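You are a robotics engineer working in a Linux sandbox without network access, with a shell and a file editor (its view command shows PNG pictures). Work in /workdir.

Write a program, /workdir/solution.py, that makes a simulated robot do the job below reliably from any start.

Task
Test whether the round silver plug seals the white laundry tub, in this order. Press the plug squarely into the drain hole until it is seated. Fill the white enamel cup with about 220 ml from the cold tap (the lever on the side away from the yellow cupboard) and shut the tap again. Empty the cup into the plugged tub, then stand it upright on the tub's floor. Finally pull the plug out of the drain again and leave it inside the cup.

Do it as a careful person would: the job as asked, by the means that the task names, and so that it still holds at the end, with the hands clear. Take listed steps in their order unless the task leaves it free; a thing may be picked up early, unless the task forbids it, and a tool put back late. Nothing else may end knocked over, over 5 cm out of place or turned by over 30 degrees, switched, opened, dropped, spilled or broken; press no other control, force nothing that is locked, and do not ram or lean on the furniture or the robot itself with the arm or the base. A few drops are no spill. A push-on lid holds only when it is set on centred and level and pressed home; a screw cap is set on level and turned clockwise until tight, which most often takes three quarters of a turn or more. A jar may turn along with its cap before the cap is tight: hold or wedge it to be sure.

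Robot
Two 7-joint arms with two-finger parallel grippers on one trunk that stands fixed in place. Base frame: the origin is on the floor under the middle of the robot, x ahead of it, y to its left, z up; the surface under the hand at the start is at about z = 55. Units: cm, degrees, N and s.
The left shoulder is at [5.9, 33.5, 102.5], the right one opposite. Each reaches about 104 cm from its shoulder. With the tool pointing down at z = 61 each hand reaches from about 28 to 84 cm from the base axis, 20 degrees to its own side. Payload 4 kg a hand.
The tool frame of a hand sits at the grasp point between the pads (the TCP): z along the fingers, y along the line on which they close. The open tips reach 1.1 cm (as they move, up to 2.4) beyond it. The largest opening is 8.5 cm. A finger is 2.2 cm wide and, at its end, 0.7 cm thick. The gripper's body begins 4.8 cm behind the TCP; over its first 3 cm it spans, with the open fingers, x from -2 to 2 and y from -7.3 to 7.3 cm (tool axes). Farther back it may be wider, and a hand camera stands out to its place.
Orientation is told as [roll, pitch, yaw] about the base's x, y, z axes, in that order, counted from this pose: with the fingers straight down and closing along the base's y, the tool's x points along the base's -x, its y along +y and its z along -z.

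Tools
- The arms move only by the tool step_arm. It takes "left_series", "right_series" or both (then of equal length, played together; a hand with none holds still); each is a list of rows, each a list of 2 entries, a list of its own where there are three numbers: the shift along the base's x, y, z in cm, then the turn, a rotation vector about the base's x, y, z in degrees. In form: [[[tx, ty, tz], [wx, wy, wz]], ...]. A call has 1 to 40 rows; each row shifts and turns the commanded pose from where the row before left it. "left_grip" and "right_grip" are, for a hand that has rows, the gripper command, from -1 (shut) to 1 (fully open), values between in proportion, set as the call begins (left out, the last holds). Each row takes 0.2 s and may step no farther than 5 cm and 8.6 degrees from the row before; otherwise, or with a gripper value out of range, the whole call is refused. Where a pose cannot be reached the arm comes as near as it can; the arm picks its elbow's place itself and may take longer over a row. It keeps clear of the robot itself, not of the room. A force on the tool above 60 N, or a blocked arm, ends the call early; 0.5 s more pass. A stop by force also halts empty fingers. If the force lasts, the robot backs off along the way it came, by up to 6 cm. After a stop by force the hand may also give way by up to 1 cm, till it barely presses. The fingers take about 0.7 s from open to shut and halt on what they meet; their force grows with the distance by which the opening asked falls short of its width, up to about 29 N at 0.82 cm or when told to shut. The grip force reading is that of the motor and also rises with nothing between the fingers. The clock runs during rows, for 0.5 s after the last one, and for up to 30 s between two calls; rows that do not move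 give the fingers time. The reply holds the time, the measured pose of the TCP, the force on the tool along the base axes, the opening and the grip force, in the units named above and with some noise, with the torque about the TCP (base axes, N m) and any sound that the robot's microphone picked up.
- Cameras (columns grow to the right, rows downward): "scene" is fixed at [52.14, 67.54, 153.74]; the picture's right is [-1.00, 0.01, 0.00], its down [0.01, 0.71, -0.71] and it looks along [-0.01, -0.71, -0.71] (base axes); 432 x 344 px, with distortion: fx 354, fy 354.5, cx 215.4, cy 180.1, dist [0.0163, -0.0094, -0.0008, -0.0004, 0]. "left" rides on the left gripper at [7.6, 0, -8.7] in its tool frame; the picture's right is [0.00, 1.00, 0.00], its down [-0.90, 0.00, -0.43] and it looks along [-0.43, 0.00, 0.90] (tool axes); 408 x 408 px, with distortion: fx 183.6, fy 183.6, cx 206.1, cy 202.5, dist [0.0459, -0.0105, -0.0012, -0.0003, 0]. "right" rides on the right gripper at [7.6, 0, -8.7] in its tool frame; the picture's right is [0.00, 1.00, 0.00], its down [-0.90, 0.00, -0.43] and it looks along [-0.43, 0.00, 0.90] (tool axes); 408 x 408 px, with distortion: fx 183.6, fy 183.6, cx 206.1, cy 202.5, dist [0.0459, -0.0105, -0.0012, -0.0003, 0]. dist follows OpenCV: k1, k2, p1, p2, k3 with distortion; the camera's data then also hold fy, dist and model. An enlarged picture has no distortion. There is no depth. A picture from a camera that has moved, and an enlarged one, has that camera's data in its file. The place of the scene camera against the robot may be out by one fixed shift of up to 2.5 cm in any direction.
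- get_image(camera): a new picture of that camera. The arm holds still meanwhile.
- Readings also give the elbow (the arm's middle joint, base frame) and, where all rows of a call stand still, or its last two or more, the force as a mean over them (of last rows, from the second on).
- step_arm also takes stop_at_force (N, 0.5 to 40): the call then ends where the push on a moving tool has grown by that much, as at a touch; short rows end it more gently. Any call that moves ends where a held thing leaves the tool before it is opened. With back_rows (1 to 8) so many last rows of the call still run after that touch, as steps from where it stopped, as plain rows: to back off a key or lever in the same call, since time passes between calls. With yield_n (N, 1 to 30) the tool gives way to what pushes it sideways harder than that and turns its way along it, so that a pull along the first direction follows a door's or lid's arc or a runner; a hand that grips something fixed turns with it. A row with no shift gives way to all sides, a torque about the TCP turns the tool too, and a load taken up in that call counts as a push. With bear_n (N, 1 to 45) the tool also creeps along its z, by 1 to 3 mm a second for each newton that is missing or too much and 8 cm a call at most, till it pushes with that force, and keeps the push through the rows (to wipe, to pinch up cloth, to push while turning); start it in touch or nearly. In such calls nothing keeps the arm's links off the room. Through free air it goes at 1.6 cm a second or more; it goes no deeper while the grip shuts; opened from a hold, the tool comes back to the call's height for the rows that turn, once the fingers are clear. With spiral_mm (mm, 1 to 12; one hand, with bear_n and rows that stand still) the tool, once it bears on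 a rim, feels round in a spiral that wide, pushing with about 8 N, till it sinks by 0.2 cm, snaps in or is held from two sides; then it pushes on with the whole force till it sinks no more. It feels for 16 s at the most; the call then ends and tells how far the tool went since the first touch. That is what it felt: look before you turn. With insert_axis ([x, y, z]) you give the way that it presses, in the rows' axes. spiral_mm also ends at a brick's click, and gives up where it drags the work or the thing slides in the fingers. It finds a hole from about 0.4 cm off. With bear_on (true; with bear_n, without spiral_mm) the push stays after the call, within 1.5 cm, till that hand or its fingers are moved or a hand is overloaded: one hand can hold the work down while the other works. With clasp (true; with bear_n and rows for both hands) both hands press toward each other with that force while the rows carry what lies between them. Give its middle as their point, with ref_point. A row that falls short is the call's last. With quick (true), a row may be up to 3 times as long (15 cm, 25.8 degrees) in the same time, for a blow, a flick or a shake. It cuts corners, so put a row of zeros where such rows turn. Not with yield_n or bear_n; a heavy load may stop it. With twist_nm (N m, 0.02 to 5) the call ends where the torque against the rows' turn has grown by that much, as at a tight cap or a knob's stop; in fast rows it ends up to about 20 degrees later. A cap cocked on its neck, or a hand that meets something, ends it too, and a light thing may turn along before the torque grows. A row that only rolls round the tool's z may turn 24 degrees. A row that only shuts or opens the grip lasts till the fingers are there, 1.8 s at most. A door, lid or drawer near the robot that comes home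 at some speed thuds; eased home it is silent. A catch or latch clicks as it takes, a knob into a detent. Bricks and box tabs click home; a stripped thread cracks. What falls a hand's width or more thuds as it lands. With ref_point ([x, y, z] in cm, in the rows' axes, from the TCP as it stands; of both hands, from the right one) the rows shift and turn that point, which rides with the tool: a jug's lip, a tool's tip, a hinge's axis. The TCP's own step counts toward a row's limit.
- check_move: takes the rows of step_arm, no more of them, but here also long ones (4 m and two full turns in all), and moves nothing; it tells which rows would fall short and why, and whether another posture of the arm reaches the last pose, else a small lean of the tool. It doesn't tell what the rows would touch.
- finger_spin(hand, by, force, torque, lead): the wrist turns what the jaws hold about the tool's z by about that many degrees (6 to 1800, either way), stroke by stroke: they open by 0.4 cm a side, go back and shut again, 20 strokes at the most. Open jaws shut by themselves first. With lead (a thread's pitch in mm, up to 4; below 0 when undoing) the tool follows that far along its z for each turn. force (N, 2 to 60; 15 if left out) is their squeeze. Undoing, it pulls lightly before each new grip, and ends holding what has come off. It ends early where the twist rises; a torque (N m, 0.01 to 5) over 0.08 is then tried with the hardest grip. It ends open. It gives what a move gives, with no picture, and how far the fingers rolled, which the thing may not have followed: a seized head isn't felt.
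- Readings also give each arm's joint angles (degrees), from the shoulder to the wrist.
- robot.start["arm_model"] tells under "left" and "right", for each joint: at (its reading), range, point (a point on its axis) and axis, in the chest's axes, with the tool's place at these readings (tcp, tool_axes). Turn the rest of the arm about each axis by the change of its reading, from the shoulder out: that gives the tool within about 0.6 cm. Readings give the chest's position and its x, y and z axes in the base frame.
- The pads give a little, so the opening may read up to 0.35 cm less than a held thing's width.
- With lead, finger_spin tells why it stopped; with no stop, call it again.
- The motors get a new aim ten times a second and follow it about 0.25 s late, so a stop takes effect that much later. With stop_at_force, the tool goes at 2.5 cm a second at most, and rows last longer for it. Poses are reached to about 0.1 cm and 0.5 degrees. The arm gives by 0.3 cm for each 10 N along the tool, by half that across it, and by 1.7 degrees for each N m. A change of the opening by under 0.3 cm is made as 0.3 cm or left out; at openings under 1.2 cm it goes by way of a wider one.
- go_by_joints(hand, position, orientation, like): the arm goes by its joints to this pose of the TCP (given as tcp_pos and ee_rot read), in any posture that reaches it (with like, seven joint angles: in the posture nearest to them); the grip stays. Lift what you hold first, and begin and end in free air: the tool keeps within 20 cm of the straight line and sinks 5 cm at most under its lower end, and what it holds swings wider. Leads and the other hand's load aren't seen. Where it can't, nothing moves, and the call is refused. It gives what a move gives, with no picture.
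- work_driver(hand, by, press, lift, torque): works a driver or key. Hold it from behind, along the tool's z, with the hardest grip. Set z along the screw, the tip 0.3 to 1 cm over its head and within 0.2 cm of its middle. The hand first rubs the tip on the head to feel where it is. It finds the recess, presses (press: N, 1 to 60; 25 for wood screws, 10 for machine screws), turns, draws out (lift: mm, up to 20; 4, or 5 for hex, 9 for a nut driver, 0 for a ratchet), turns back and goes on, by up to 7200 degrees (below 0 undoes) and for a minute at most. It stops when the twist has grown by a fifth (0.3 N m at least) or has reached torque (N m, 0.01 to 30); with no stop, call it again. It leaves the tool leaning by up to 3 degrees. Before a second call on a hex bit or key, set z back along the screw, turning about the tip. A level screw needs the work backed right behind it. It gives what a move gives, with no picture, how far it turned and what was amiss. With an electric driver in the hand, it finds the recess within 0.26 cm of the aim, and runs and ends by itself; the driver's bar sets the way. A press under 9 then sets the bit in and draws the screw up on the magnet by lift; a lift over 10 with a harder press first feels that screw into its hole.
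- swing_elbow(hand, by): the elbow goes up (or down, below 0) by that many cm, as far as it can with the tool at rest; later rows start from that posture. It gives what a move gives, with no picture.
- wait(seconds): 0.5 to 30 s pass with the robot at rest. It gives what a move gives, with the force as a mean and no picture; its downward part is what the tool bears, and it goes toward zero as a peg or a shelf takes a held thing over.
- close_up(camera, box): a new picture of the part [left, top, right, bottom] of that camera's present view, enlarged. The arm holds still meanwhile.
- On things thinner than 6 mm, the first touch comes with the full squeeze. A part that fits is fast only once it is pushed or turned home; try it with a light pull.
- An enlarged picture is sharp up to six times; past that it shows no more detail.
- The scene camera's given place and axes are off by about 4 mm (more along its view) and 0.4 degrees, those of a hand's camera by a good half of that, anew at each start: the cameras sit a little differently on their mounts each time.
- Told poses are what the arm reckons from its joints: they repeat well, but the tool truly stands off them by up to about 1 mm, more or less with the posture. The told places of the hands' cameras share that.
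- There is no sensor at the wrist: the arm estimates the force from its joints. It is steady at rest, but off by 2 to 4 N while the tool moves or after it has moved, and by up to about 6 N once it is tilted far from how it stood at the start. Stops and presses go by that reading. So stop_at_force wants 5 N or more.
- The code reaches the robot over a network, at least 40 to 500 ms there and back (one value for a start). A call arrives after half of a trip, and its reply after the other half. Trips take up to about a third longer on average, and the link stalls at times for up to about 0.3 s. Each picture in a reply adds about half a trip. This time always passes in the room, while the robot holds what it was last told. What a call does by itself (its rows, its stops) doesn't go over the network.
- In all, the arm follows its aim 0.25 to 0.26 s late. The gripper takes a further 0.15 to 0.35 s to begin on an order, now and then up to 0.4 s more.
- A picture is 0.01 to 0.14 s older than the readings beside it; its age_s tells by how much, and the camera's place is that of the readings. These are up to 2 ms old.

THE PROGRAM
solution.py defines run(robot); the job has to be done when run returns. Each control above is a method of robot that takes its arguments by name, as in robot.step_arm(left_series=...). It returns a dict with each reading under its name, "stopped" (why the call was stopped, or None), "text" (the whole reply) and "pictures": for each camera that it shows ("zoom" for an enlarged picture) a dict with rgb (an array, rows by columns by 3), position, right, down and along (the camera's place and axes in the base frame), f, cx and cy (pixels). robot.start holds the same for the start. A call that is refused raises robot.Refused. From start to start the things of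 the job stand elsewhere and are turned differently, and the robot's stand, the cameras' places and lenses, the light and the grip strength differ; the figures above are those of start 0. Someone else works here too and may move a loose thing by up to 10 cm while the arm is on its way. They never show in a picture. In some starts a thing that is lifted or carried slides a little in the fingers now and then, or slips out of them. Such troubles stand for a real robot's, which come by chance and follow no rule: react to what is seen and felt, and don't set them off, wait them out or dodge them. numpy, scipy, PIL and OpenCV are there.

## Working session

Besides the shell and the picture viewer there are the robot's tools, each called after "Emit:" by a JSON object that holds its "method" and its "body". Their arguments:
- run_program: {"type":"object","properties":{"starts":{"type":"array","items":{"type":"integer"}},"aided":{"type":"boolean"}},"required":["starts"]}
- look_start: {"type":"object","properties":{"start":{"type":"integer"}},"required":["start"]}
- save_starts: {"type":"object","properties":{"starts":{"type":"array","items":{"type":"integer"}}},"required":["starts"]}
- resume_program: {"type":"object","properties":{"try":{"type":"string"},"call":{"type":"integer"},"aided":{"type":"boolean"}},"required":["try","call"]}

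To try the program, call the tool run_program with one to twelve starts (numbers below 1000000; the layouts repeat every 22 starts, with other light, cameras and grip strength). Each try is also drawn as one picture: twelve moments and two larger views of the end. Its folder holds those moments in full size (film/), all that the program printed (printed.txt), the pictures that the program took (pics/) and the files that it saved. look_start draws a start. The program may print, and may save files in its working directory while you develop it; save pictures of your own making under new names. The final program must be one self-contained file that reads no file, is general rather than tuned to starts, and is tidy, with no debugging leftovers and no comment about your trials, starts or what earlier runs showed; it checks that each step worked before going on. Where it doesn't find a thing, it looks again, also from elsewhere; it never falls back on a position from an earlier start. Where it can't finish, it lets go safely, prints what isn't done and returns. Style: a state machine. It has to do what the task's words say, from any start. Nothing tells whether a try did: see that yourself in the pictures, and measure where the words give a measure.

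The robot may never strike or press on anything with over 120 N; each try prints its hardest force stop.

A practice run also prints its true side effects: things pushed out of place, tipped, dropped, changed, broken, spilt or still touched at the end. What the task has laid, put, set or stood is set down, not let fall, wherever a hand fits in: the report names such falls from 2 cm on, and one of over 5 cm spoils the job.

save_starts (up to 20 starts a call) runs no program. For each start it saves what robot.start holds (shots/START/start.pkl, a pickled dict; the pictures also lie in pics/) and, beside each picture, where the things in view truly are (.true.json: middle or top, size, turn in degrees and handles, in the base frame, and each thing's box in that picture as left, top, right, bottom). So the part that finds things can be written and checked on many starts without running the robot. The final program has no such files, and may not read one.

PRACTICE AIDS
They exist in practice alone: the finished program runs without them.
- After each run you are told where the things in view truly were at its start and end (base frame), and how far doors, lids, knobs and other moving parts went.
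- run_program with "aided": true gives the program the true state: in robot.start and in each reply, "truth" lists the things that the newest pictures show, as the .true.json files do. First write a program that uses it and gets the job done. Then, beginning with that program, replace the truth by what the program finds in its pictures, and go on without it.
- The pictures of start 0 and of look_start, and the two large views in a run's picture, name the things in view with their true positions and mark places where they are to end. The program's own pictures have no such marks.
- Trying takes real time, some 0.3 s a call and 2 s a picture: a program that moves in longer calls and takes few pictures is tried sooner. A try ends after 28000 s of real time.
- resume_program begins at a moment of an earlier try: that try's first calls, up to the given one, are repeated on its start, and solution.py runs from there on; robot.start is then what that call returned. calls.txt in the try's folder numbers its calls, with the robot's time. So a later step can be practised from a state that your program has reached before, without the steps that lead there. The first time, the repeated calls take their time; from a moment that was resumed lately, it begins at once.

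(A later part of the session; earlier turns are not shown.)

View /workdir/v/a1.png

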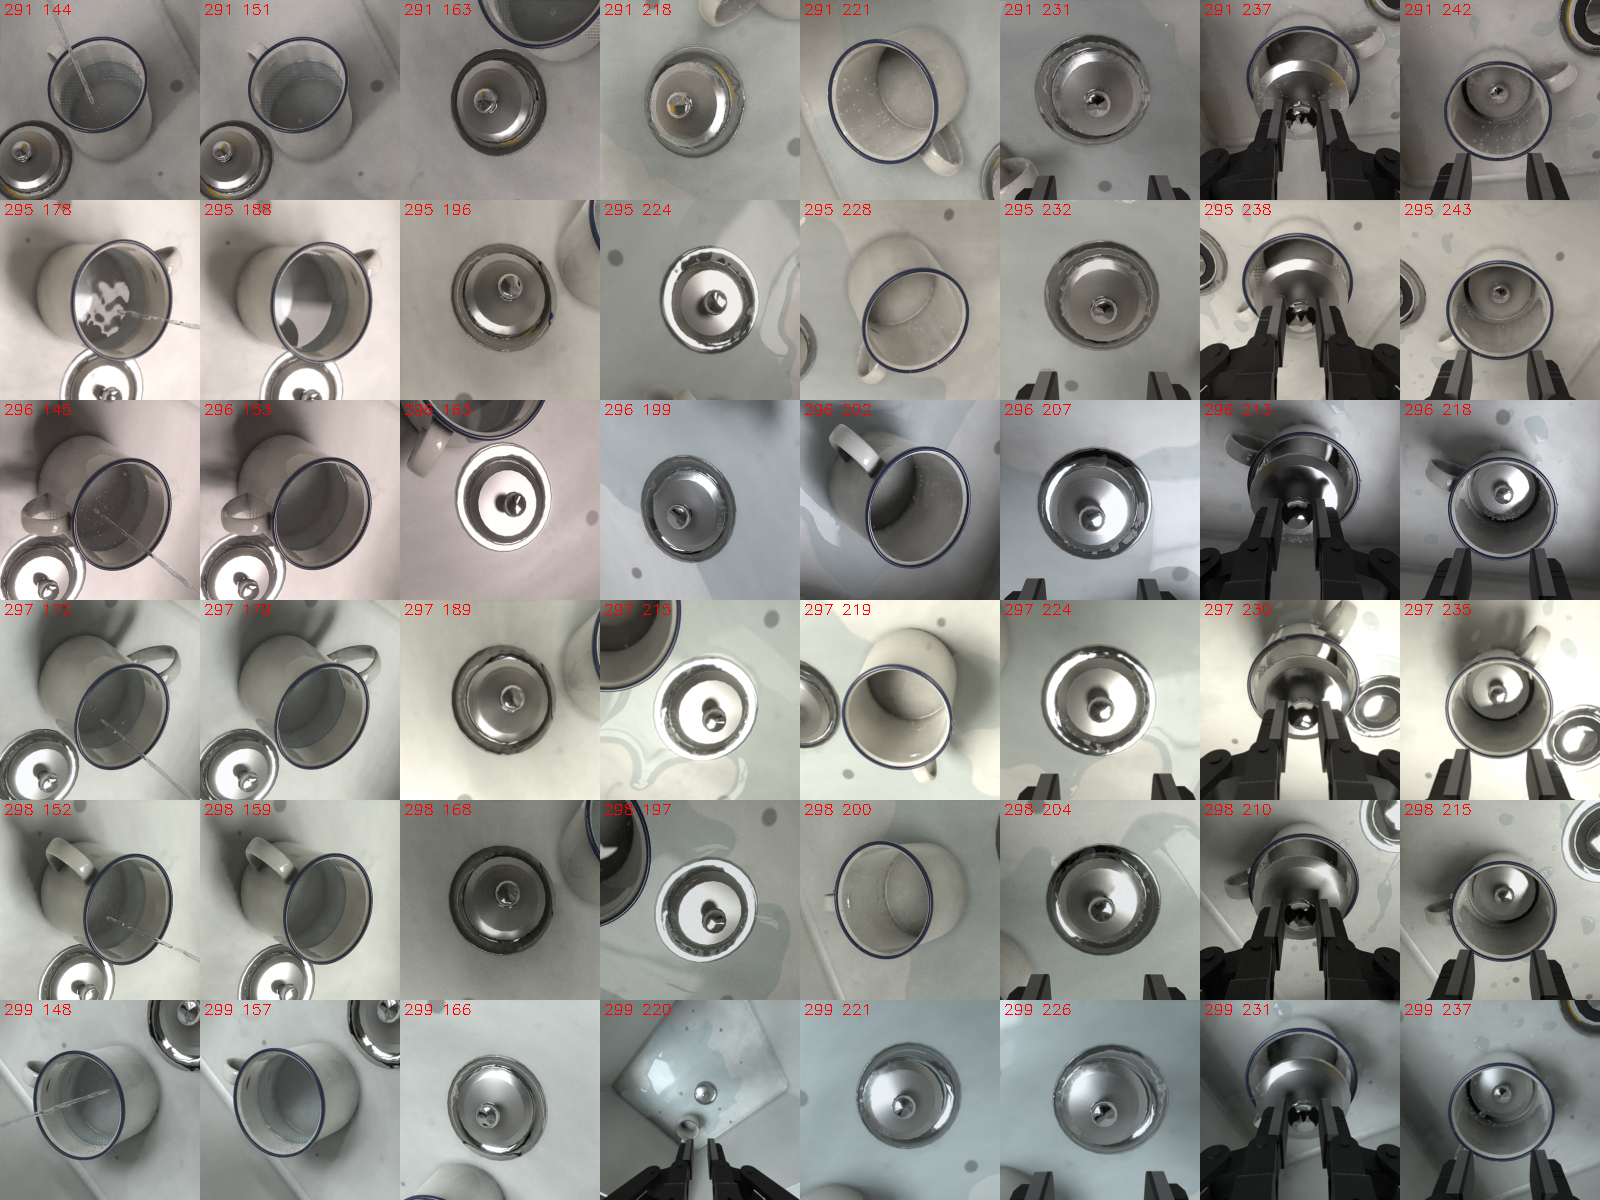

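View /workdir/v/a2.png

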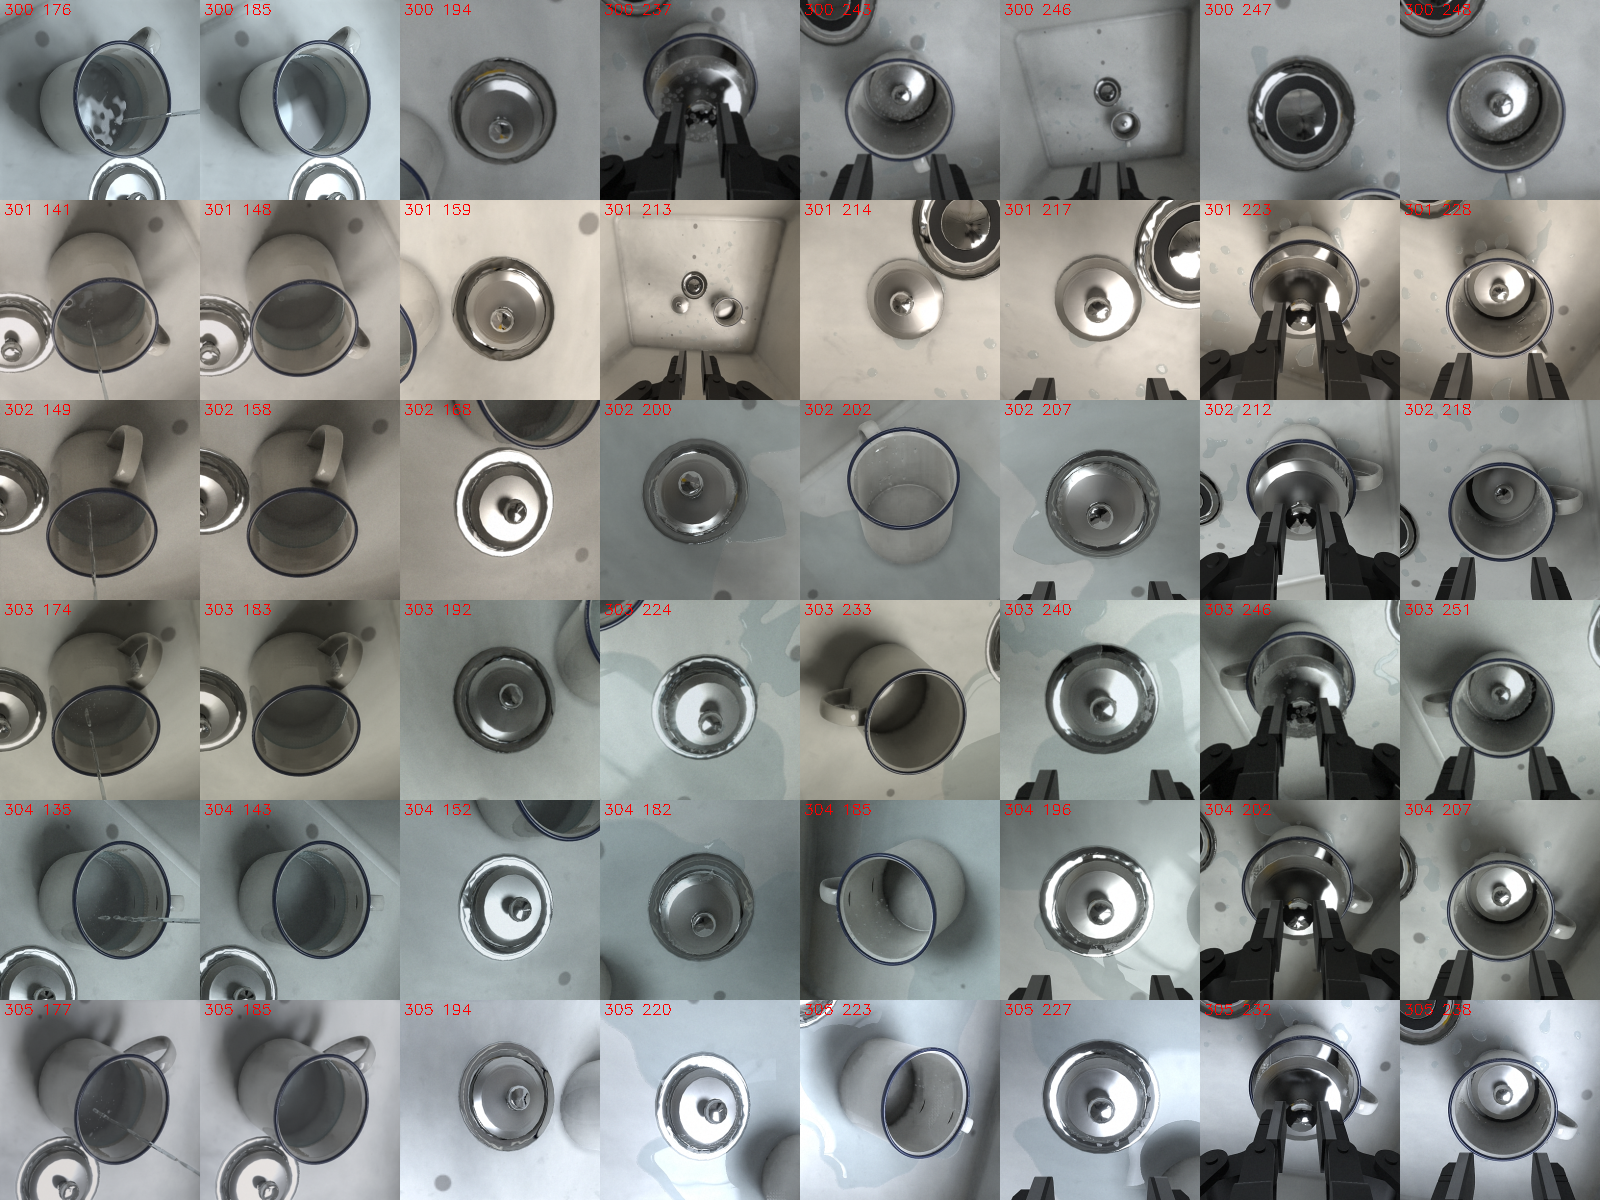

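View /workdir/v/a3.png

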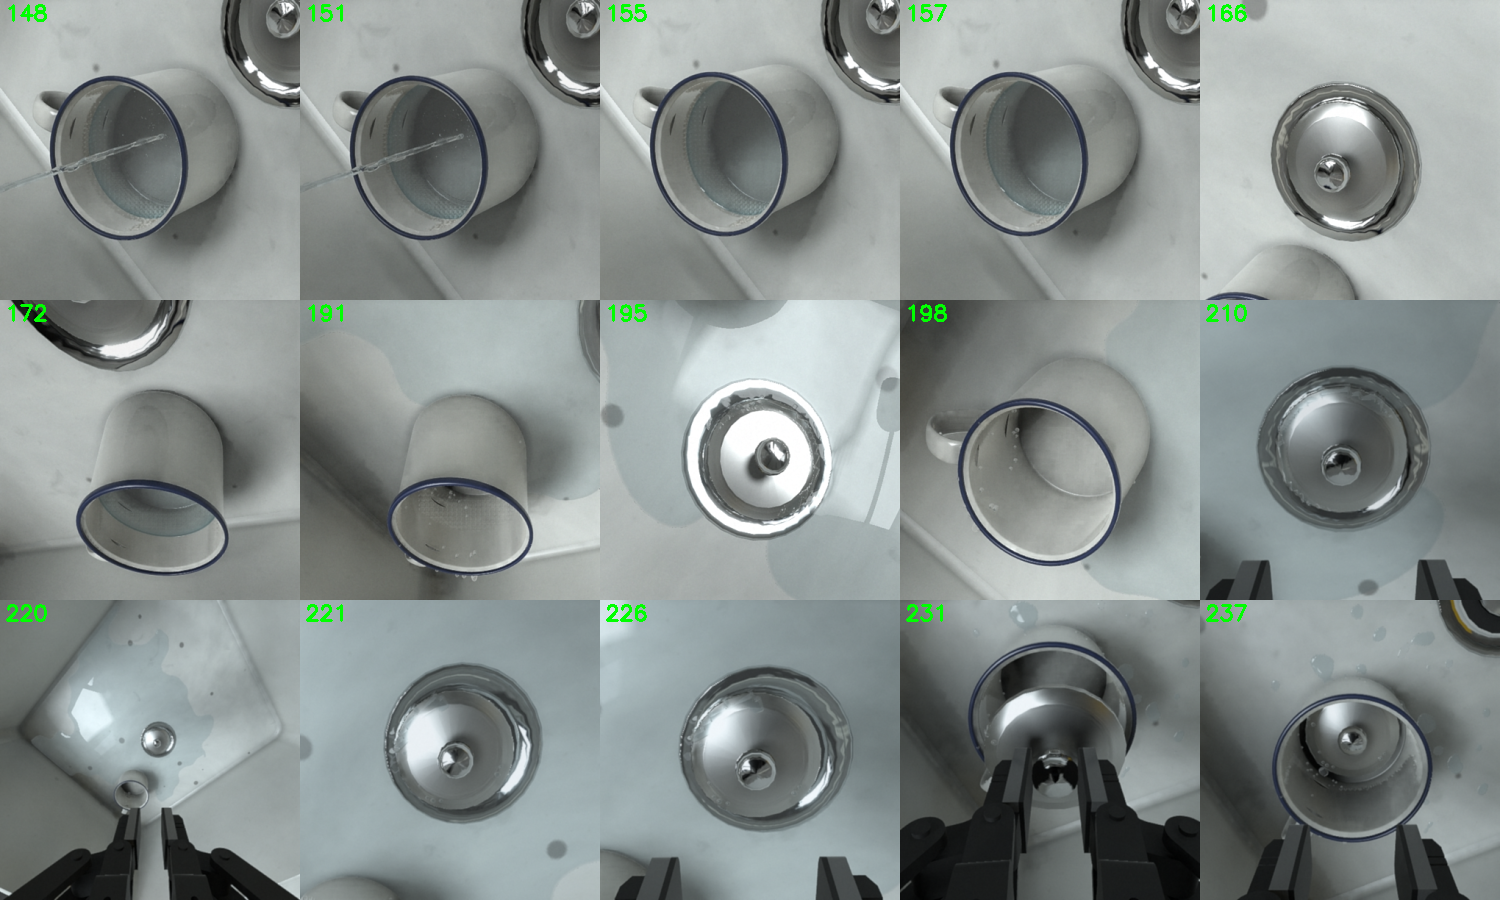

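View /workdir/v/a4.png

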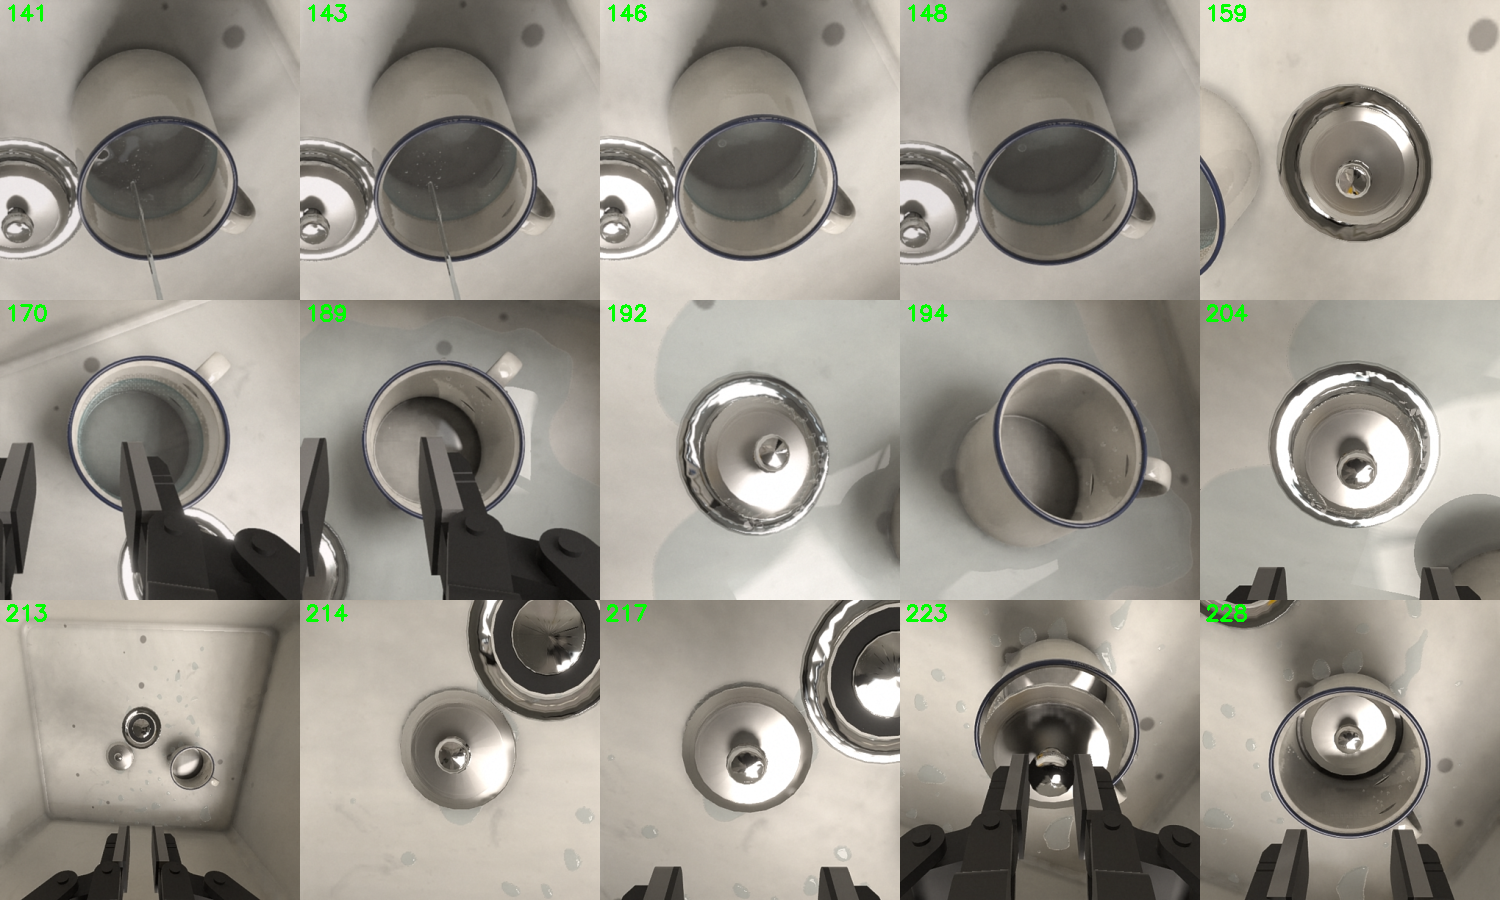

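```bash
cd /workdir && cmp solution.py solution_v11.py && wc solution.py && grep -n "open(\|pickle\|truth\|imwrite\|np.save\|np.load" solution.py; ls; sed -n 1,120p solution.py
```

```text
 1689 10157 82671 solution.py
1021:def drain_is_open(picture):
1028:    if quality < thing.least or (thing is PLUG and apart(foot, DRAIN) < 3 and drain_is_open(picture)):
1039:    step, off_drain = 0.3 if reach[0] < 4 else 0.8, 2.5 * drain_is_open(picture)
__pycache__
aided.py
build.py
d1.txt
d2.txt
dev.py
drop.py
drop2.py
drop3.py
dry.py
ds.py
e1.py
e10.py
e11.py
e12.py
e2.py
e3.py
e4.py
e5.py
e6.py
e7.py
e8.py
e9.py
ed.py
f1.py
f2.py
g1.py
g2.py
g3.py
g4.py
g5.py
g6.py
g7.py
g8.py
g9.py
grid.py
h1.py
h10.py
h11.py
h12.py
h13.py
h14.py
h15.py
h16.py
h17.py
h18.py
h19.py
h2.py
h20.py
h21.py
h3.py
h4.py
h5.py
h6.py
h7.py
h8.py
h9.py
kin.py
last.py
lib0.py
m1.py
m2.py
m3.py
m4.py
mg.py
mont.py
ortho.py
pics
pl.py
pz.py
rep.py
res.py
res2.py
res3.py
res4.py
res4_cfg.txt
res_cfg.txt
runs
shots
sol.py
solution.py
solution_025.py
solution_v10.py
solution_v11.py
solution_v3.py
solution_v4.py
solution_v5.py
solution_v6.py
solution_v7.py
solution_v7_run050.py
solution_v8.py
solution_v9.py
src
src_v1
src_v2
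src_v3
src_v4
src_v5
src_v7
start0
stress.py
stress2.py
stress3.py
t1.py
t10.py
t2.py
t3.py
t4.py
t5.py
t6.py
t7.py
t8.py
t9.py
tab.py
tr.py
v
vk.py
vp.py
w1.py
w2.py
w3.py
"""Leak test of a laundry tub: plug the drain, pour in a measured cup of cold water, unplug.

Lengths are in cm and angles in degrees. Once the tub has been found, everything is reckoned in
its frame: the origin on the ground under the drain, x toward the tap, y toward the hot side, z up.
A pose of a hand is (x, y, z, heading, lean, roll); see `attitude`.
"""
from collections import Counter, deque
from contextlib import suppress

import cv2
import numpy as np
from scipy import ndimage
from scipy.sparse.csgraph import dijkstra
from scipy.spatial.transform import Rotation

HANDS = ("left", "right")
CLEARANCE = 0.25                           # the least free space that a planned hand keeps
UP = np.array([0.0, 0.0, 1.0])
FINGERS_DOWN = np.diag([-1.0, 1.0, -1.0])  # the tool's axes at a reading of no roll, pitch or yaw
CAMERA = np.array([7.6, 0.0, -8.7])        # a hand camera's place in its tool frame
CAMERA_AXES = np.array([[0.0, 1.0, 0.0], [-0.903, 0.0, -0.43], [-0.43, 0.0, 0.903]])    # right, down, along

# The tub and its tap.
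FLOOR, DECK = 55.0, 86.0
BASIN = (-24.7, 18.7, 25.2)                # front, back and half width of the floor
SHELL = (-27.55, 33.75, 28.0)              # the same outside, with the deck
TAP_X, OUTLET_X, OUTLET_Z = 27.2, 8.2, 107.5
LEVER_PIVOT = np.array([TAP_X, 0.0, 91.0])
COLD_LEVER = np.array([TAP_X, -7.2, 97.5])
FLANGE_R = 4.5

# The plug and the cup.
PLUG_R, PLUG_HEIGHT, KNOB_Z = 3.4, 2.7, 2.2
BEAD_R, WALL_R, BORE_R = 4.33, 4.12, 3.95
CUP_HEIGHT, CUP_BOTTOM = 8.0, 0.4
RIM = FLOOR + CUP_HEIGHT
FILL_SPOT = np.array([OUTLET_X + 1.0, 0.0, FLOOR])
DRAIN = np.array([0.0, 0.0, FLOOR])
WANTED_ML = 220.0
DRIFT = 1.8                                # how far apart two views may put one and the same place


class Setback(Exception):
    """A step did not work; `state` names the state to go on from, if not the same one."""

    def __init__(self, what, state=None):
        super().__init__(what)
        self.state = state


class NoWay(Setback):
    """The arms cannot do a movement as things stand."""


# ---------------------------------------------------------------- geometry

def turn(rotvec):
    return Rotation.from_rotvec(np.radians(rotvec)).as_matrix()


def bearing(angle):
    """Level unit vectors at these angles from x."""
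    a = np.radians(angle)
    return np.stack([np.cos(a), np.sin(a), np.zeros_like(a)], -1)


def level(vectors):
    return vectors * [1, 1, 0]


def apart(a, b):
    return float(np.linalg.norm(level(a - b)))


def wrapped(angle):
    return (angle + 180.0) % 360.0 - 180.0


def attitude(poses):
    """Tool axes: the fingers lean from straight down toward the heading, then roll about
    themselves. At roll 0 the camera is on the low side of the hand, at 180 on top."""
    a = np.asarray(poses, float)[..., 3:].reshape(-1, 3) * [1, -1, 1] + [0, 180, 0]
    return Rotation.from_euler("ZYZ", a, degrees=True).as_matrix().reshape(np.shape(poses)[:-1] + (3, 3))


def pose(position, heading, lean, roll):
    angles = np.stack(np.broadcast_arrays(heading, lean, roll), -1).astype(float)
    return np.concatenate(np.broadcast_arrays(np.asarray(position, float), angles), -1)


def pose_of(position, axes):
    heading, lean, roll = Rotation.from_matrix(axes).as_euler("ZYZ", degrees=True).T
    return pose(position, heading, 180 - lean, roll)


def shifted(poses, by):
    out = np.array(poses, float)
    out[..., :3] += by
    return out


def backed(poses, distance):
    """The poses drawn back along their fingers."""
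    return shifted(poses, -attitude(poses)[..., 2] * distance)


def between(keys, cm=3.0, degrees=12.0):
    """Poses along the straight lines through key poses (..., keys, 6), and each one's leg."""
    out, legs = [keys[..., 0, :]], [0]
    for leg in range(1, keys.shape[-2]):
        a, b = keys[..., leg - 1, :], keys[..., leg, :]
        span = np.linalg.norm((b - a)[..., :3], axis=-1).max(), np.abs((b - a)[..., 3:]).sum(-1).max()
        count = int(max(1, np.ceil(span[0] / cm), np.ceil(span[1] / degrees)))
        out += [a + (b - a) * k / count for k in range(1, count + 1)]
        legs += [leg] * count
    return np.stack(out, -2), np.array(legs)


def ring(radius, count):
    return radius * bearing(np.arange(count) * 360.0 / count)
```

Emit:
{"method": "run_program", "body": {"starts": [306,307,308,309,310,311,312,313,314,315,316,317]}}

```text
start 306: the program ran to its end; ended at 411 s after 175 calls; force stops 0; side effects: none; picture: runs/059_start306/film.png
truly, at the start (base frame, cm): plug middle [84.9, 2.3, 87.3], turned -66.0 degrees; laundry tub plug hole top [56.3, -5.0, 55.0], turned -90.0 degrees; mixing cup middle [52.4, -16.2, 59.0], turned 146.0 degrees; laundry tub middle [59.5, -5.0, 43.0], turned -90.0 degrees; laundry tub inside top [53.3, -5.0, 55.0], turned -90.0 degrees; tap spout middle [75.7, -5.0, 113.0], turned to 0.0 degrees (shut 0.0, open 60.0)
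truly, at the end (base frame, cm): plug middle [63.1, -19.4, 56.7], turned -76.0 degrees; laundry tub plug hole top [56.3, -5.0, 55.0], turned -90.0 degrees; mixing cup middle [64.4, -18.8, 59.0], turned 22.0 degrees; laundry tub middle [59.5, -5.0, 43.0], turned -90.0 degrees; laundry tub inside top [53.3, -5.0, 55.0], turned -90.0 degrees
truly, parts that move: tap spout turns from 0 (shut) to 60 (open) degrees: 0 at the start, 0 to 0 on the way, 0 at the end; hot tap turns from 0 (shut) to 85 (open) degrees: 0 at the start, 0 to 0 on the way, 0 at the end; cold tap turns from 0 (shut) to 85 (open) degrees: -0 at the start, -0 to 7.8 on the way, 0.1 at the end
Setback in place_plug: the plug is not where it was.
The cup holds about 225 ml.
Done: the plug lies in the cup, which stands upright in the tub.

start 307: the program ran to its end; ended at 473 s after 197 calls; force stops 0; side effects: none; picture: runs/059_start307/film.png
truly, at the start (base frame, cm): plug middle [37.6, 65.5, 87.3], turned -99.0 degrees; laundry tub plug hole top [55.0, 41.3, 55.0], turned 0.0 degrees; mixing cup middle [46.9, 38.6, 59.0], turned -76.0 degrees; laundry tub middle [55.0, 44.4, 43.0], turned 0.0 degrees; laundry tub inside top [55.0, 38.3, 55.0], turned 0.0 degrees; tap spout middle [55.0, 60.7, 113.0], turned to 0.0 degrees (shut 0.0, open 60.0); hot tap middle [48.7, 68.5, 93.1], turned to 0.0 degrees (shut 0.0, open 85.0)
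truly, at the end (base frame, cm): plug middle [67.6, 45.8, 56.7], turned -105.0 degrees; laundry tub plug hole top [55.0, 41.3, 55.0], turned 0.0 degrees; mixing cup middle [67.1, 47.3, 59.0], turned 109.0 degrees; laundry tub middle [55.0, 44.4, 43.0], turned 0.0 degrees; laundry tub inside top [55.0, 38.3, 55.0], turned 0.0 degrees; tap spout middle [55.0, 60.7, 113.0], turned to 0.0 degrees (shut 0.0, open 60.0)
truly, parts that move: tap spout turns from 0 (shut) to 60 (open) degrees: 0 at the start, 0 to 0 on the way, 0 at the end; hot tap turns from 0 (shut) to 85 (open) degrees: 0 at the start, 0 to 0 on the way, 0 at the end; cold tap turns from 0 (shut) to 85 (open) degrees: -0 at the start, -0 to 7.4 on the way, 0.5 at the end
Setback in fill_cup: the left hand did not get through: it fell short.
The cup holds about 223 ml.
Done: the plug lies in the cup, which stands upright in the tub.

start 308: the program ran to its end; ended at 429 s after 159 calls; force stops 0; side effects: none; picture: runs/059_start308/film.png
truly, at the start (base frame, cm): plug middle [77.6, 10.1, 87.3], turned -138.0 degrees; laundry tub plug hole top [51.3, 0.0, 55.0], turned -90.0 degrees; mixing cup middle [58.4, -10.9, 59.0], turned -158.0 degrees; laundry tub middle [54.4, 0.0, 43.0], turned -90.0 degrees; laundry tub inside top [48.3, 0.0, 55.0], turned -90.0 degrees; tap spout middle [70.7, 0.0, 113.0], turned to 0.0 degrees (shut 0.0, open 60.0)
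truly, at the end (base frame, cm): plug middle [55.0, 15.7, 56.7], turned 156.0 degrees; laundry tub plug hole top [51.3, 0.0, 55.0], turned -90.0 degrees; mixing cup middle [56.1, 14.9, 59.0], turned -27.0 degrees; laundry tub middle [54.4, 0.0, 43.0], turned -90.0 degrees; laundry tub inside top [48.3, 0.0, 55.0], turned -90.0 degrees
truly, parts that move: tap spout turns from 0 (shut) to 60 (open) degrees: 0 at the start, 0 to 0 on the way, 0 at the end; cold tap turns from 0 (shut) to 85 (open) degrees: -0 at the start, -0 to 7.4 on the way, 0 at the end; hot tap turns from 0 (shut) to 85 (open) degrees: 0 at the start, 0 to 0 on the way, 0 at the end
The cup holds about 225 ml.
Done: the plug lies in the cup, which stands upright in the tub.

start 309: the program ran to its end; ended at 585 s after 235 calls; force stops 0; side effects: none; picture: runs/059_start309/film.png
truly, at the start (base frame, cm): plug middle [69.1, 25.5, 87.3], turned -122.0 degrees; laundry tub plug hole top [64.6, -6.2, 55.0], turned -45.0 degrees; mixing cup middle [76.8, -11.7, 59.0], turned 117.0 degrees; laundry tub middle [66.8, -3.9, 43.0], turned -45.0 degrees; laundry tub inside top [62.4, -8.3, 55.0], turned -45.0 degrees
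truly, at the end (base frame, cm): plug middle [65.8, -19.1, 56.7], turned -164.0 degrees; laundry tub plug hole top [64.6, -6.2, 55.0], turned -45.0 degrees; mixing cup middle [67.0, -17.9, 59.0], turned 33.0 degrees; laundry tub middle [66.8, -3.9, 43.0], turned -45.0 degrees; laundry tub inside top [62.4, -8.3, 55.0], turned -45.0 degrees
truly, parts that move: tap spout turns from 0 (shut) to 60 (open) degrees: 0 at the start, 0 to 0 on the way, 0 at the end; hot tap turns from 0 (shut) to 85 (open) degrees: 0 at the start, 0 to 0 on the way, 0 at the end; cold tap turns from 0 (shut) to 85 (open) degrees: -0 at the start, -0 to 6.3 on the way, 0 at the end
Setback in place_plug: the left hand did not get through: stopped in row 7 (left hand): the held thing left the tool; the commanded pose is now the measured one.
Setback in place_cup: the fingers missed the cup.
The cup holds about 223 ml.
Done: the plug lies in the cup, which stands upright in the tub.

start 310: the program ran to its end; ended at 428 s after 188 calls; force stops 0; side effects: none; picture: runs/059_start310/film.png
truly, at the start (base frame, cm): plug middle [70.1, 35.1, 87.3], turned -165.0 degrees; laundry tub plug hole top [64.6, 0.9, 55.0], turned -45.0 degrees; mixing cup middle [63.5, 9.5, 59.0], turned 30.0 degrees; laundry tub middle [66.8, 3.1, 43.0], turned -45.0 degrees; laundry tub inside top [62.4, -1.2, 55.0], turned -45.0 degrees; tap spout middle [78.3, 14.6, 113.0], turned to 0.0 degrees (shut 0.0, open 60.0)
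truly, at the end (base frame, cm): plug middle [64.1, 13.6, 56.7], turned -159.0 degrees; laundry tub plug hole top [64.6, 0.9, 55.0], turned -45.0 degrees; mixing cup middle [65.2, 14.6, 59.0], turned 40.0 degrees; laundry tub middle [66.8, 3.1, 43.0], turned -45.0 degrees; laundry tub inside top [62.4, -1.2, 55.0], turned -45.0 degrees
truly, parts that move: tap spout turns from 0 (shut) to 60 (open) degrees: 0 at the start, 0 to 0 on the way, 0 at the end; hot tap turns from 0 (shut) to 85 (open) degrees: 0 at the start, 0 to 0 on the way, 0 at the end; cold tap turns from 0 (shut) to 85 (open) degrees: -0 at the start, -0 to 7.8 on the way, 0.1 at the end
The cup holds about 221 ml.
Done: the plug lies in the cup, which stands upright in the tub.

start 311: the program ran to its end; ended at 463 s after 201 calls; force stops 0; side effects: none; picture: runs/059_start311/film.png
truly, at the start (base frame, cm): plug middle [80.2, 12.9, 87.3], turned -152.0 degrees; laundry tub plug hole top [56.3, -5.0, 55.0], turned -90.0 degrees; mixing cup middle [68.0, -5.6, 59.0], turned -77.0 degrees; laundry tub middle [59.4, -5.0, 43.0], turned -90.0 degrees; laundry tub inside top [53.3, -5.0, 55.0], turned -90.0 degrees; tap spout middle [75.7, -5.0, 113.0], turned to 0.0 degrees (shut 0.0, open 60.0)
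truly, at the end (base frame, cm): plug middle [63.8, -15.8, 56.7], turned -118.0 degrees; laundry tub plug hole top [56.3, -5.0, 55.0], turned -90.0 degrees; mixing cup middle [62.7, -16.6, 59.0], turned -140.0 degrees; laundry tub middle [59.4, -5.0, 43.0], turned -90.0 degrees; laundry tub inside top [53.3, -5.0, 55.0], turned -90.0 degrees
truly, parts that move: tap spout turns from 0 (shut) to 60 (open) degrees: 0 at the start, 0 to 0 on the way, 0 at the end; hot tap turns from 0 (shut) to 85 (open) degrees: 0 at the start, 0 to 0 on the way, 0 at the end; cold tap turns from 0 (shut) to 85 (open) degrees: -0 at the start, -0 to 7.9 on the way, 0.1 at the end
The cup holds about 221 ml.
Done: the plug lies in the cup, which stands upright in the tub.

start 312: the program ran to its end; ended at 753 s after 394 calls; force stops 0; side effects: none; picture: runs/059_start312/film.png
truly, at the start (base frame, cm): plug middle [70.7, 23.3, 87.3], turned 75.0 degrees; laundry tub plug hole top [64.6, -6.2, 55.0], turned -45.0 degrees; mixing cup middle [74.1, -14.2, 59.0], turned -84.0 degrees; laundry tub middle [66.8, -3.9, 43.0], turned -45.0 degrees; laundry tub inside top [62.4, -8.3, 55.0], turned -45.0 degrees
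truly, at the end (base frame, cm): plug middle [54.9, 5.1, 56.7], turned -32.0 degrees; laundry tub plug hole top [64.6, -6.2, 55.0], turned -45.0 degrees; mixing cup middle [54.0, 6.3, 59.0], turned 124.0 degrees; laundry tub middle [66.8, -3.9, 43.0], turned -45.0 degrees; laundry tub inside top [62.4, -8.3, 55.0], turned -45.0 degrees
truly, parts that move: tap spout turns from 0 (shut) to 60 (open) degrees: 0 at the start, 0 to 0 on the way, 0 at the end; hot tap turns from 0 (shut) to 85 (open) degrees: 0 at the start, 0 to 0 on the way, 0 at the end; cold tap turns from 0 (shut) to 85 (open) degrees: -0 at the start, -0 to 7.6 on the way, 0.2 at the end
Setback in place_plug: the left hand did not get through: stopped in row 2 (left hand): the held thing left the tool; the commanded pose is now the measured one.
Setback in place_plug: the fallen plug was out of reach.
Setback in place_plug: the plug had fallen over.
Setback in place_plug: the plug was not to be seen.
Setback in place_plug: the plug had fallen over.
The cup holds about 218 ml.
Done: the plug lies in the cup, which stands upright in the tub.

start 313: the program ran to its end; ended at 491 s after 188 calls; force stops 0; side effects: none; picture: runs/059_start313/film.png
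truly, at the start (base frame, cm): plug middle [80.4, 16.3, 87.3], turned 75.0 degrees; laundry tub plug hole top [51.3, 0.0, 55.0], turned -90.0 degrees; mixing cup middle [33.3, -17.9, 59.0], turned 81.0 degrees; laundry tub middle [54.4, 0.0, 43.0], turned -90.0 degrees; laundry tub inside top [48.3, 0.0, 55.0], turned -90.0 degrees; tap spout middle [70.7, 0.0, 113.0], turned to 0.0 degrees (shut 0.0, open 60.0)
truly, at the end (base frame, cm): plug middle [57.8, -14.6, 56.7], turned 77.0 degrees; laundry tub plug hole top [51.3, 0.0, 55.0], turned -90.0 degrees; mixing cup middle [57.6, -16.1, 59.0], turned -99.0 degrees; laundry tub middle [54.4, 0.0, 43.0], turned -90.0 degrees; laundry tub inside top [48.3, 0.0, 55.0], turned -90.0 degrees
truly, parts that move: tap spout turns from 0 (shut) to 60 (open) degrees: 0 at the start, 0 to 0 on the way, 0 at the end; cold tap turns from 0 (shut) to 85 (open) degrees: -0 at the start, -0 to 7.7 on the way, 0 at the end; hot tap turns from 0 (shut) to 85 (open) degrees: 0 at the start, 0 to 0 on the way, 0 at the end
Setback in place_plug: the fingers missed the plug.
The cup holds about 223 ml.
Done: the plug lies in the cup, which stands upright in the tub.

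start 314: the program ran to its end; ended at 427 s after 172 calls; force stops 0; side effects: none; picture: runs/059_start314/film.png
truly, at the start (base frame, cm): plug middle [78.0, 19.0, 87.3], turned 169.0 degrees; laundry tub plug hole top [64.6, -6.2, 55.0], turned -45.0 degrees; mixing cup middle [49.5, -14.1, 59.0], turned 145.0 degrees; laundry tub middle [66.8, -3.9, 43.0], turned -45.0 degrees; laundry tub inside top [62.4, -8.3, 55.0], turned -45.0 degrees; tap spout middle [78.3, 7.6, 113.0], turned to 0.0 degrees (shut 0.0, open 60.0); hot tap middle [79.3, 17.6, 93.1], turned to 0.0 degrees (shut 0.0, open 85.0)
truly, at the end (base frame, cm): plug middle [53.2, -6.2, 56.7], turned 159.0 degrees; laundry tub plug hole top [64.6, -6.2, 55.0], turned -45.0 degrees; mixing cup middle [53.3, -4.7, 59.0], turned 86.0 degrees; laundry tub middle [66.8, -3.9, 43.0], turned -45.0 degrees; laundry tub inside top [62.4, -8.3, 55.0], turned -45.0 degrees
truly, parts that move: tap spout turns from 0 (shut) to 60 (open) degrees: 0 at the start, 0 to 0 on the way, 0 at the end; hot tap turns from 0 (shut) to 85 (open) degrees: 0 at the start, 0 to 0 on the way, -0 at the end; cold tap turns from 0 (shut) to 85 (open) degrees: -0 at the start, -0 to 7.4 on the way, 0 at the end
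The cup holds about 225 ml.
Done: the plug lies in the cup, which stands upright in the tub.

start 315: the program ran to its end; ended at 682 s after 256 calls; force stops 0; side effects: none; picture: runs/059_start315/film.png
truly, at the start (base frame, cm): plug middle [80.5, 26.3, 87.3], turned 21.0 degrees; laundry tub plug hole top [68.1, -2.6, 55.0], turned -45.0 degrees; mixing cup middle [71.1, -23.9, 59.0], turned -162.0 degrees; laundry tub middle [70.3, -0.4, 43.0], turned -45.0 degrees; laundry tub inside top [66.0, -4.7, 55.0], turned -45.0 degrees
truly, at the end (base frame, cm): plug middle [60.7, -15.8, 56.7], turned -9.0 degrees; laundry tub plug hole top [68.1, -2.6, 55.0], turned -45.0 degrees; mixing cup middle [60.3, -17.2, 59.0], turned -106.0 degrees; laundry tub middle [70.3, -0.4, 43.0], turned -45.0 degrees; laundry tub inside top [66.0, -4.7, 55.0], turned -45.0 degrees
truly, parts that move: tap spout turns from 0 (shut) to 60 (open) degrees: 0 at the start, 0 to 0 on the way, 0 at the end; hot tap turns from 0 (shut) to 85 (open) degrees: 0 at the start, 0 to 0 on the way, 0 at the end; cold tap turns from 0 (shut) to 85 (open) degrees: -0 at the start, -0 to 7 on the way, 0.3 at the end
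The cup holds about 223 ml.
Setback in check_plug: the plug has not stayed in the drain.
The cup holds about 223 ml.
Done: the plug lies in the cup, which stands upright in the tub.

start 316: the program ran to its end; ended at 409 s after 179 calls; force stops 0; side effects: none; picture: runs/059_start316/film.png
truly, at the start (base frame, cm): plug middle [73.5, 22.8, 87.3], turned -33.0 degrees; laundry tub plug hole top [64.6, -6.2, 55.0], turned -45.0 degrees; mixing cup middle [64.6, -16.8, 59.0], turned 39.0 degrees; laundry tub middle [66.8, -3.9, 43.0], turned -45.0 degrees; laundry tub inside top [62.4, -8.3, 55.0], turned -45.0 degrees
truly, at the end (base frame, cm): plug middle [65.5, -19.1, 56.7], turned -27.0 degrees; laundry tub plug hole top [64.6, -6.2, 55.0], turned -45.0 degrees; mixing cup middle [66.9, -19.7, 59.0], turned -30.0 degrees; laundry tub middle [66.8, -3.9, 43.0], turned -45.0 degrees; laundry tub inside top [62.4, -8.3, 55.0], turned -45.0 degrees
truly, parts that move: tap spout turns from 0 (shut) to 60 (open) degrees: 0 at the start, 0 to 0 on the way, 0 at the end; hot tap turns from 0 (shut) to 85 (open) degrees: 0 at the start, 0 to 0 on the way, 0 at the end; cold tap turns from 0 (shut) to 85 (open) degrees: -0 at the start, -0 to 8.2 on the way, 0.2 at the end
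The cup holds about 223 ml.
Done: the plug lies in the cup, which stands upright in the tub.

start 317: the program ran to its end; ended at 442 s after 175 calls; force stops 0; side effects: none; picture: runs/059_start317/film.png
truly, at the start (base frame, cm): plug middle [72.4, 20.1, 87.3], turned 125.0 degrees; laundry tub plug hole top [64.6, -6.2, 55.0], turned -45.0 degrees; mixing cup middle [73.3, -5.0, 59.0], turned -93.0 degrees; laundry tub middle [66.8, -3.9, 43.0], turned -45.0 degrees; laundry tub inside top [62.4, -8.3, 55.0], turned -45.0 degrees
truly, at the end (base frame, cm): plug middle [54.4, 1.6, 56.7], turned 114.0 degrees; laundry tub plug hole top [64.6, -6.2, 55.0], turned -45.0 degrees; mixing cup middle [55.6, 2.7, 59.0], turned 46.0 degrees; laundry tub middle [66.8, -3.9, 43.0], turned -45.0 degrees; laundry tub inside top [62.4, -8.3, 55.0], turned -45.0 degrees
truly, parts that move: tap spout turns from 0 (shut) to 60 (open) degrees: 0 at the start, 0 to 0 on the way, 0 at the end; hot tap turns from 0 (shut) to 85 (open) degrees: 0 at the start, 0 to 0 on the way, 0 at the end; cold tap turns from 0 (shut) to 85 (open) degrees: -0 at the start, -0 to 7.2 on the way, 0 at the end
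The cup holds about 223 ml.
Done: the plug lies in the cup, which stands upright in the tub.
```

```bash
cd /workdir && cat h21.py && python3 h21.py 059; ls v | head -30; cat runs/059_start315/printed.txt; ls runs/059_start315/pics | wc -l; cat last.py
```

```text
import glob, json, cv2, numpy as np, sys
runs=sorted(glob.glob(f'runs/{sys.argv[1]}_start*')); rows=[]
for run in runs:
    fs=sorted(glob.glob(f'{run}/pics/*_zoom.png'))
    pos=np.array([json.load(open(f[:-4]+'.json'))['position'] for f in fs])
    same=np.r_[False,np.linalg.norm(np.diff(pos,axis=0),axis=1)<0.15]
    r=np.zeros(len(fs),int)
    for i in range(1,len(fs)): r[i]=(r[i-1]+1)*same[i]
    i=r.argmax(); t=[]
    for j in (i-3,i,i+1,-5,-4,-3,-2,-1):
        im=cv2.resize(cv2.imread(fs[j]),(200,200),interpolation=cv2.INTER_AREA); cv2.putText(im,run[-3:]+' '+fs[j][-12:-9],(3,14),0,.5,(0,0,255),1); t.append(im)
    rows.append(np.hstack(t))
cv2.imwrite('v/a1.png',np.vstack(rows[:6])); cv2.imwrite('v/a2.png',np.vstack(rows[6:]))
a.png
a1.png
a174.png
a175.png
a2.png
a232.png
a233.png
a241.png
a3.png
a4.png
ends055.png
f2p.txt
h1.pkl
levels.png
m_left.png
m_right.png
m_scene.png
o.png
o2.png
pz_025_start100.png
pz_025_start106.png
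pz_025_start109.png
The cup holds about 223 ml.
Setback in check_plug: the plug has not stayed in the drain.
The cup holds about 223 ml.
Done: the plug lies in the cup, which stands upright in the tub.
98
import sys,glob,cv2,numpy as np
run,a,b=sys.argv[1],int(sys.argv[2]),int(sys.argv[3]) if len(sys.argv)>3 else None
ims=[]
for f in sorted(glob.glob('runs/%s/pics/*_zoom.png'%run))[a:b]:
    im=cv2.resize(cv2.imread(f),(300,300),interpolation=cv2.INTER_AREA); cv2.putText(im,f[-12:-9],(5,20),0,.7,(0,255,0),2); ims.append(im)
while len(ims)%5: ims.append(ims[0]*0)
cv2.imwrite('v/a.png',np.vstack([np.hstack(ims[i:i+5]) for i in range(0,len(ims),5)]))
```

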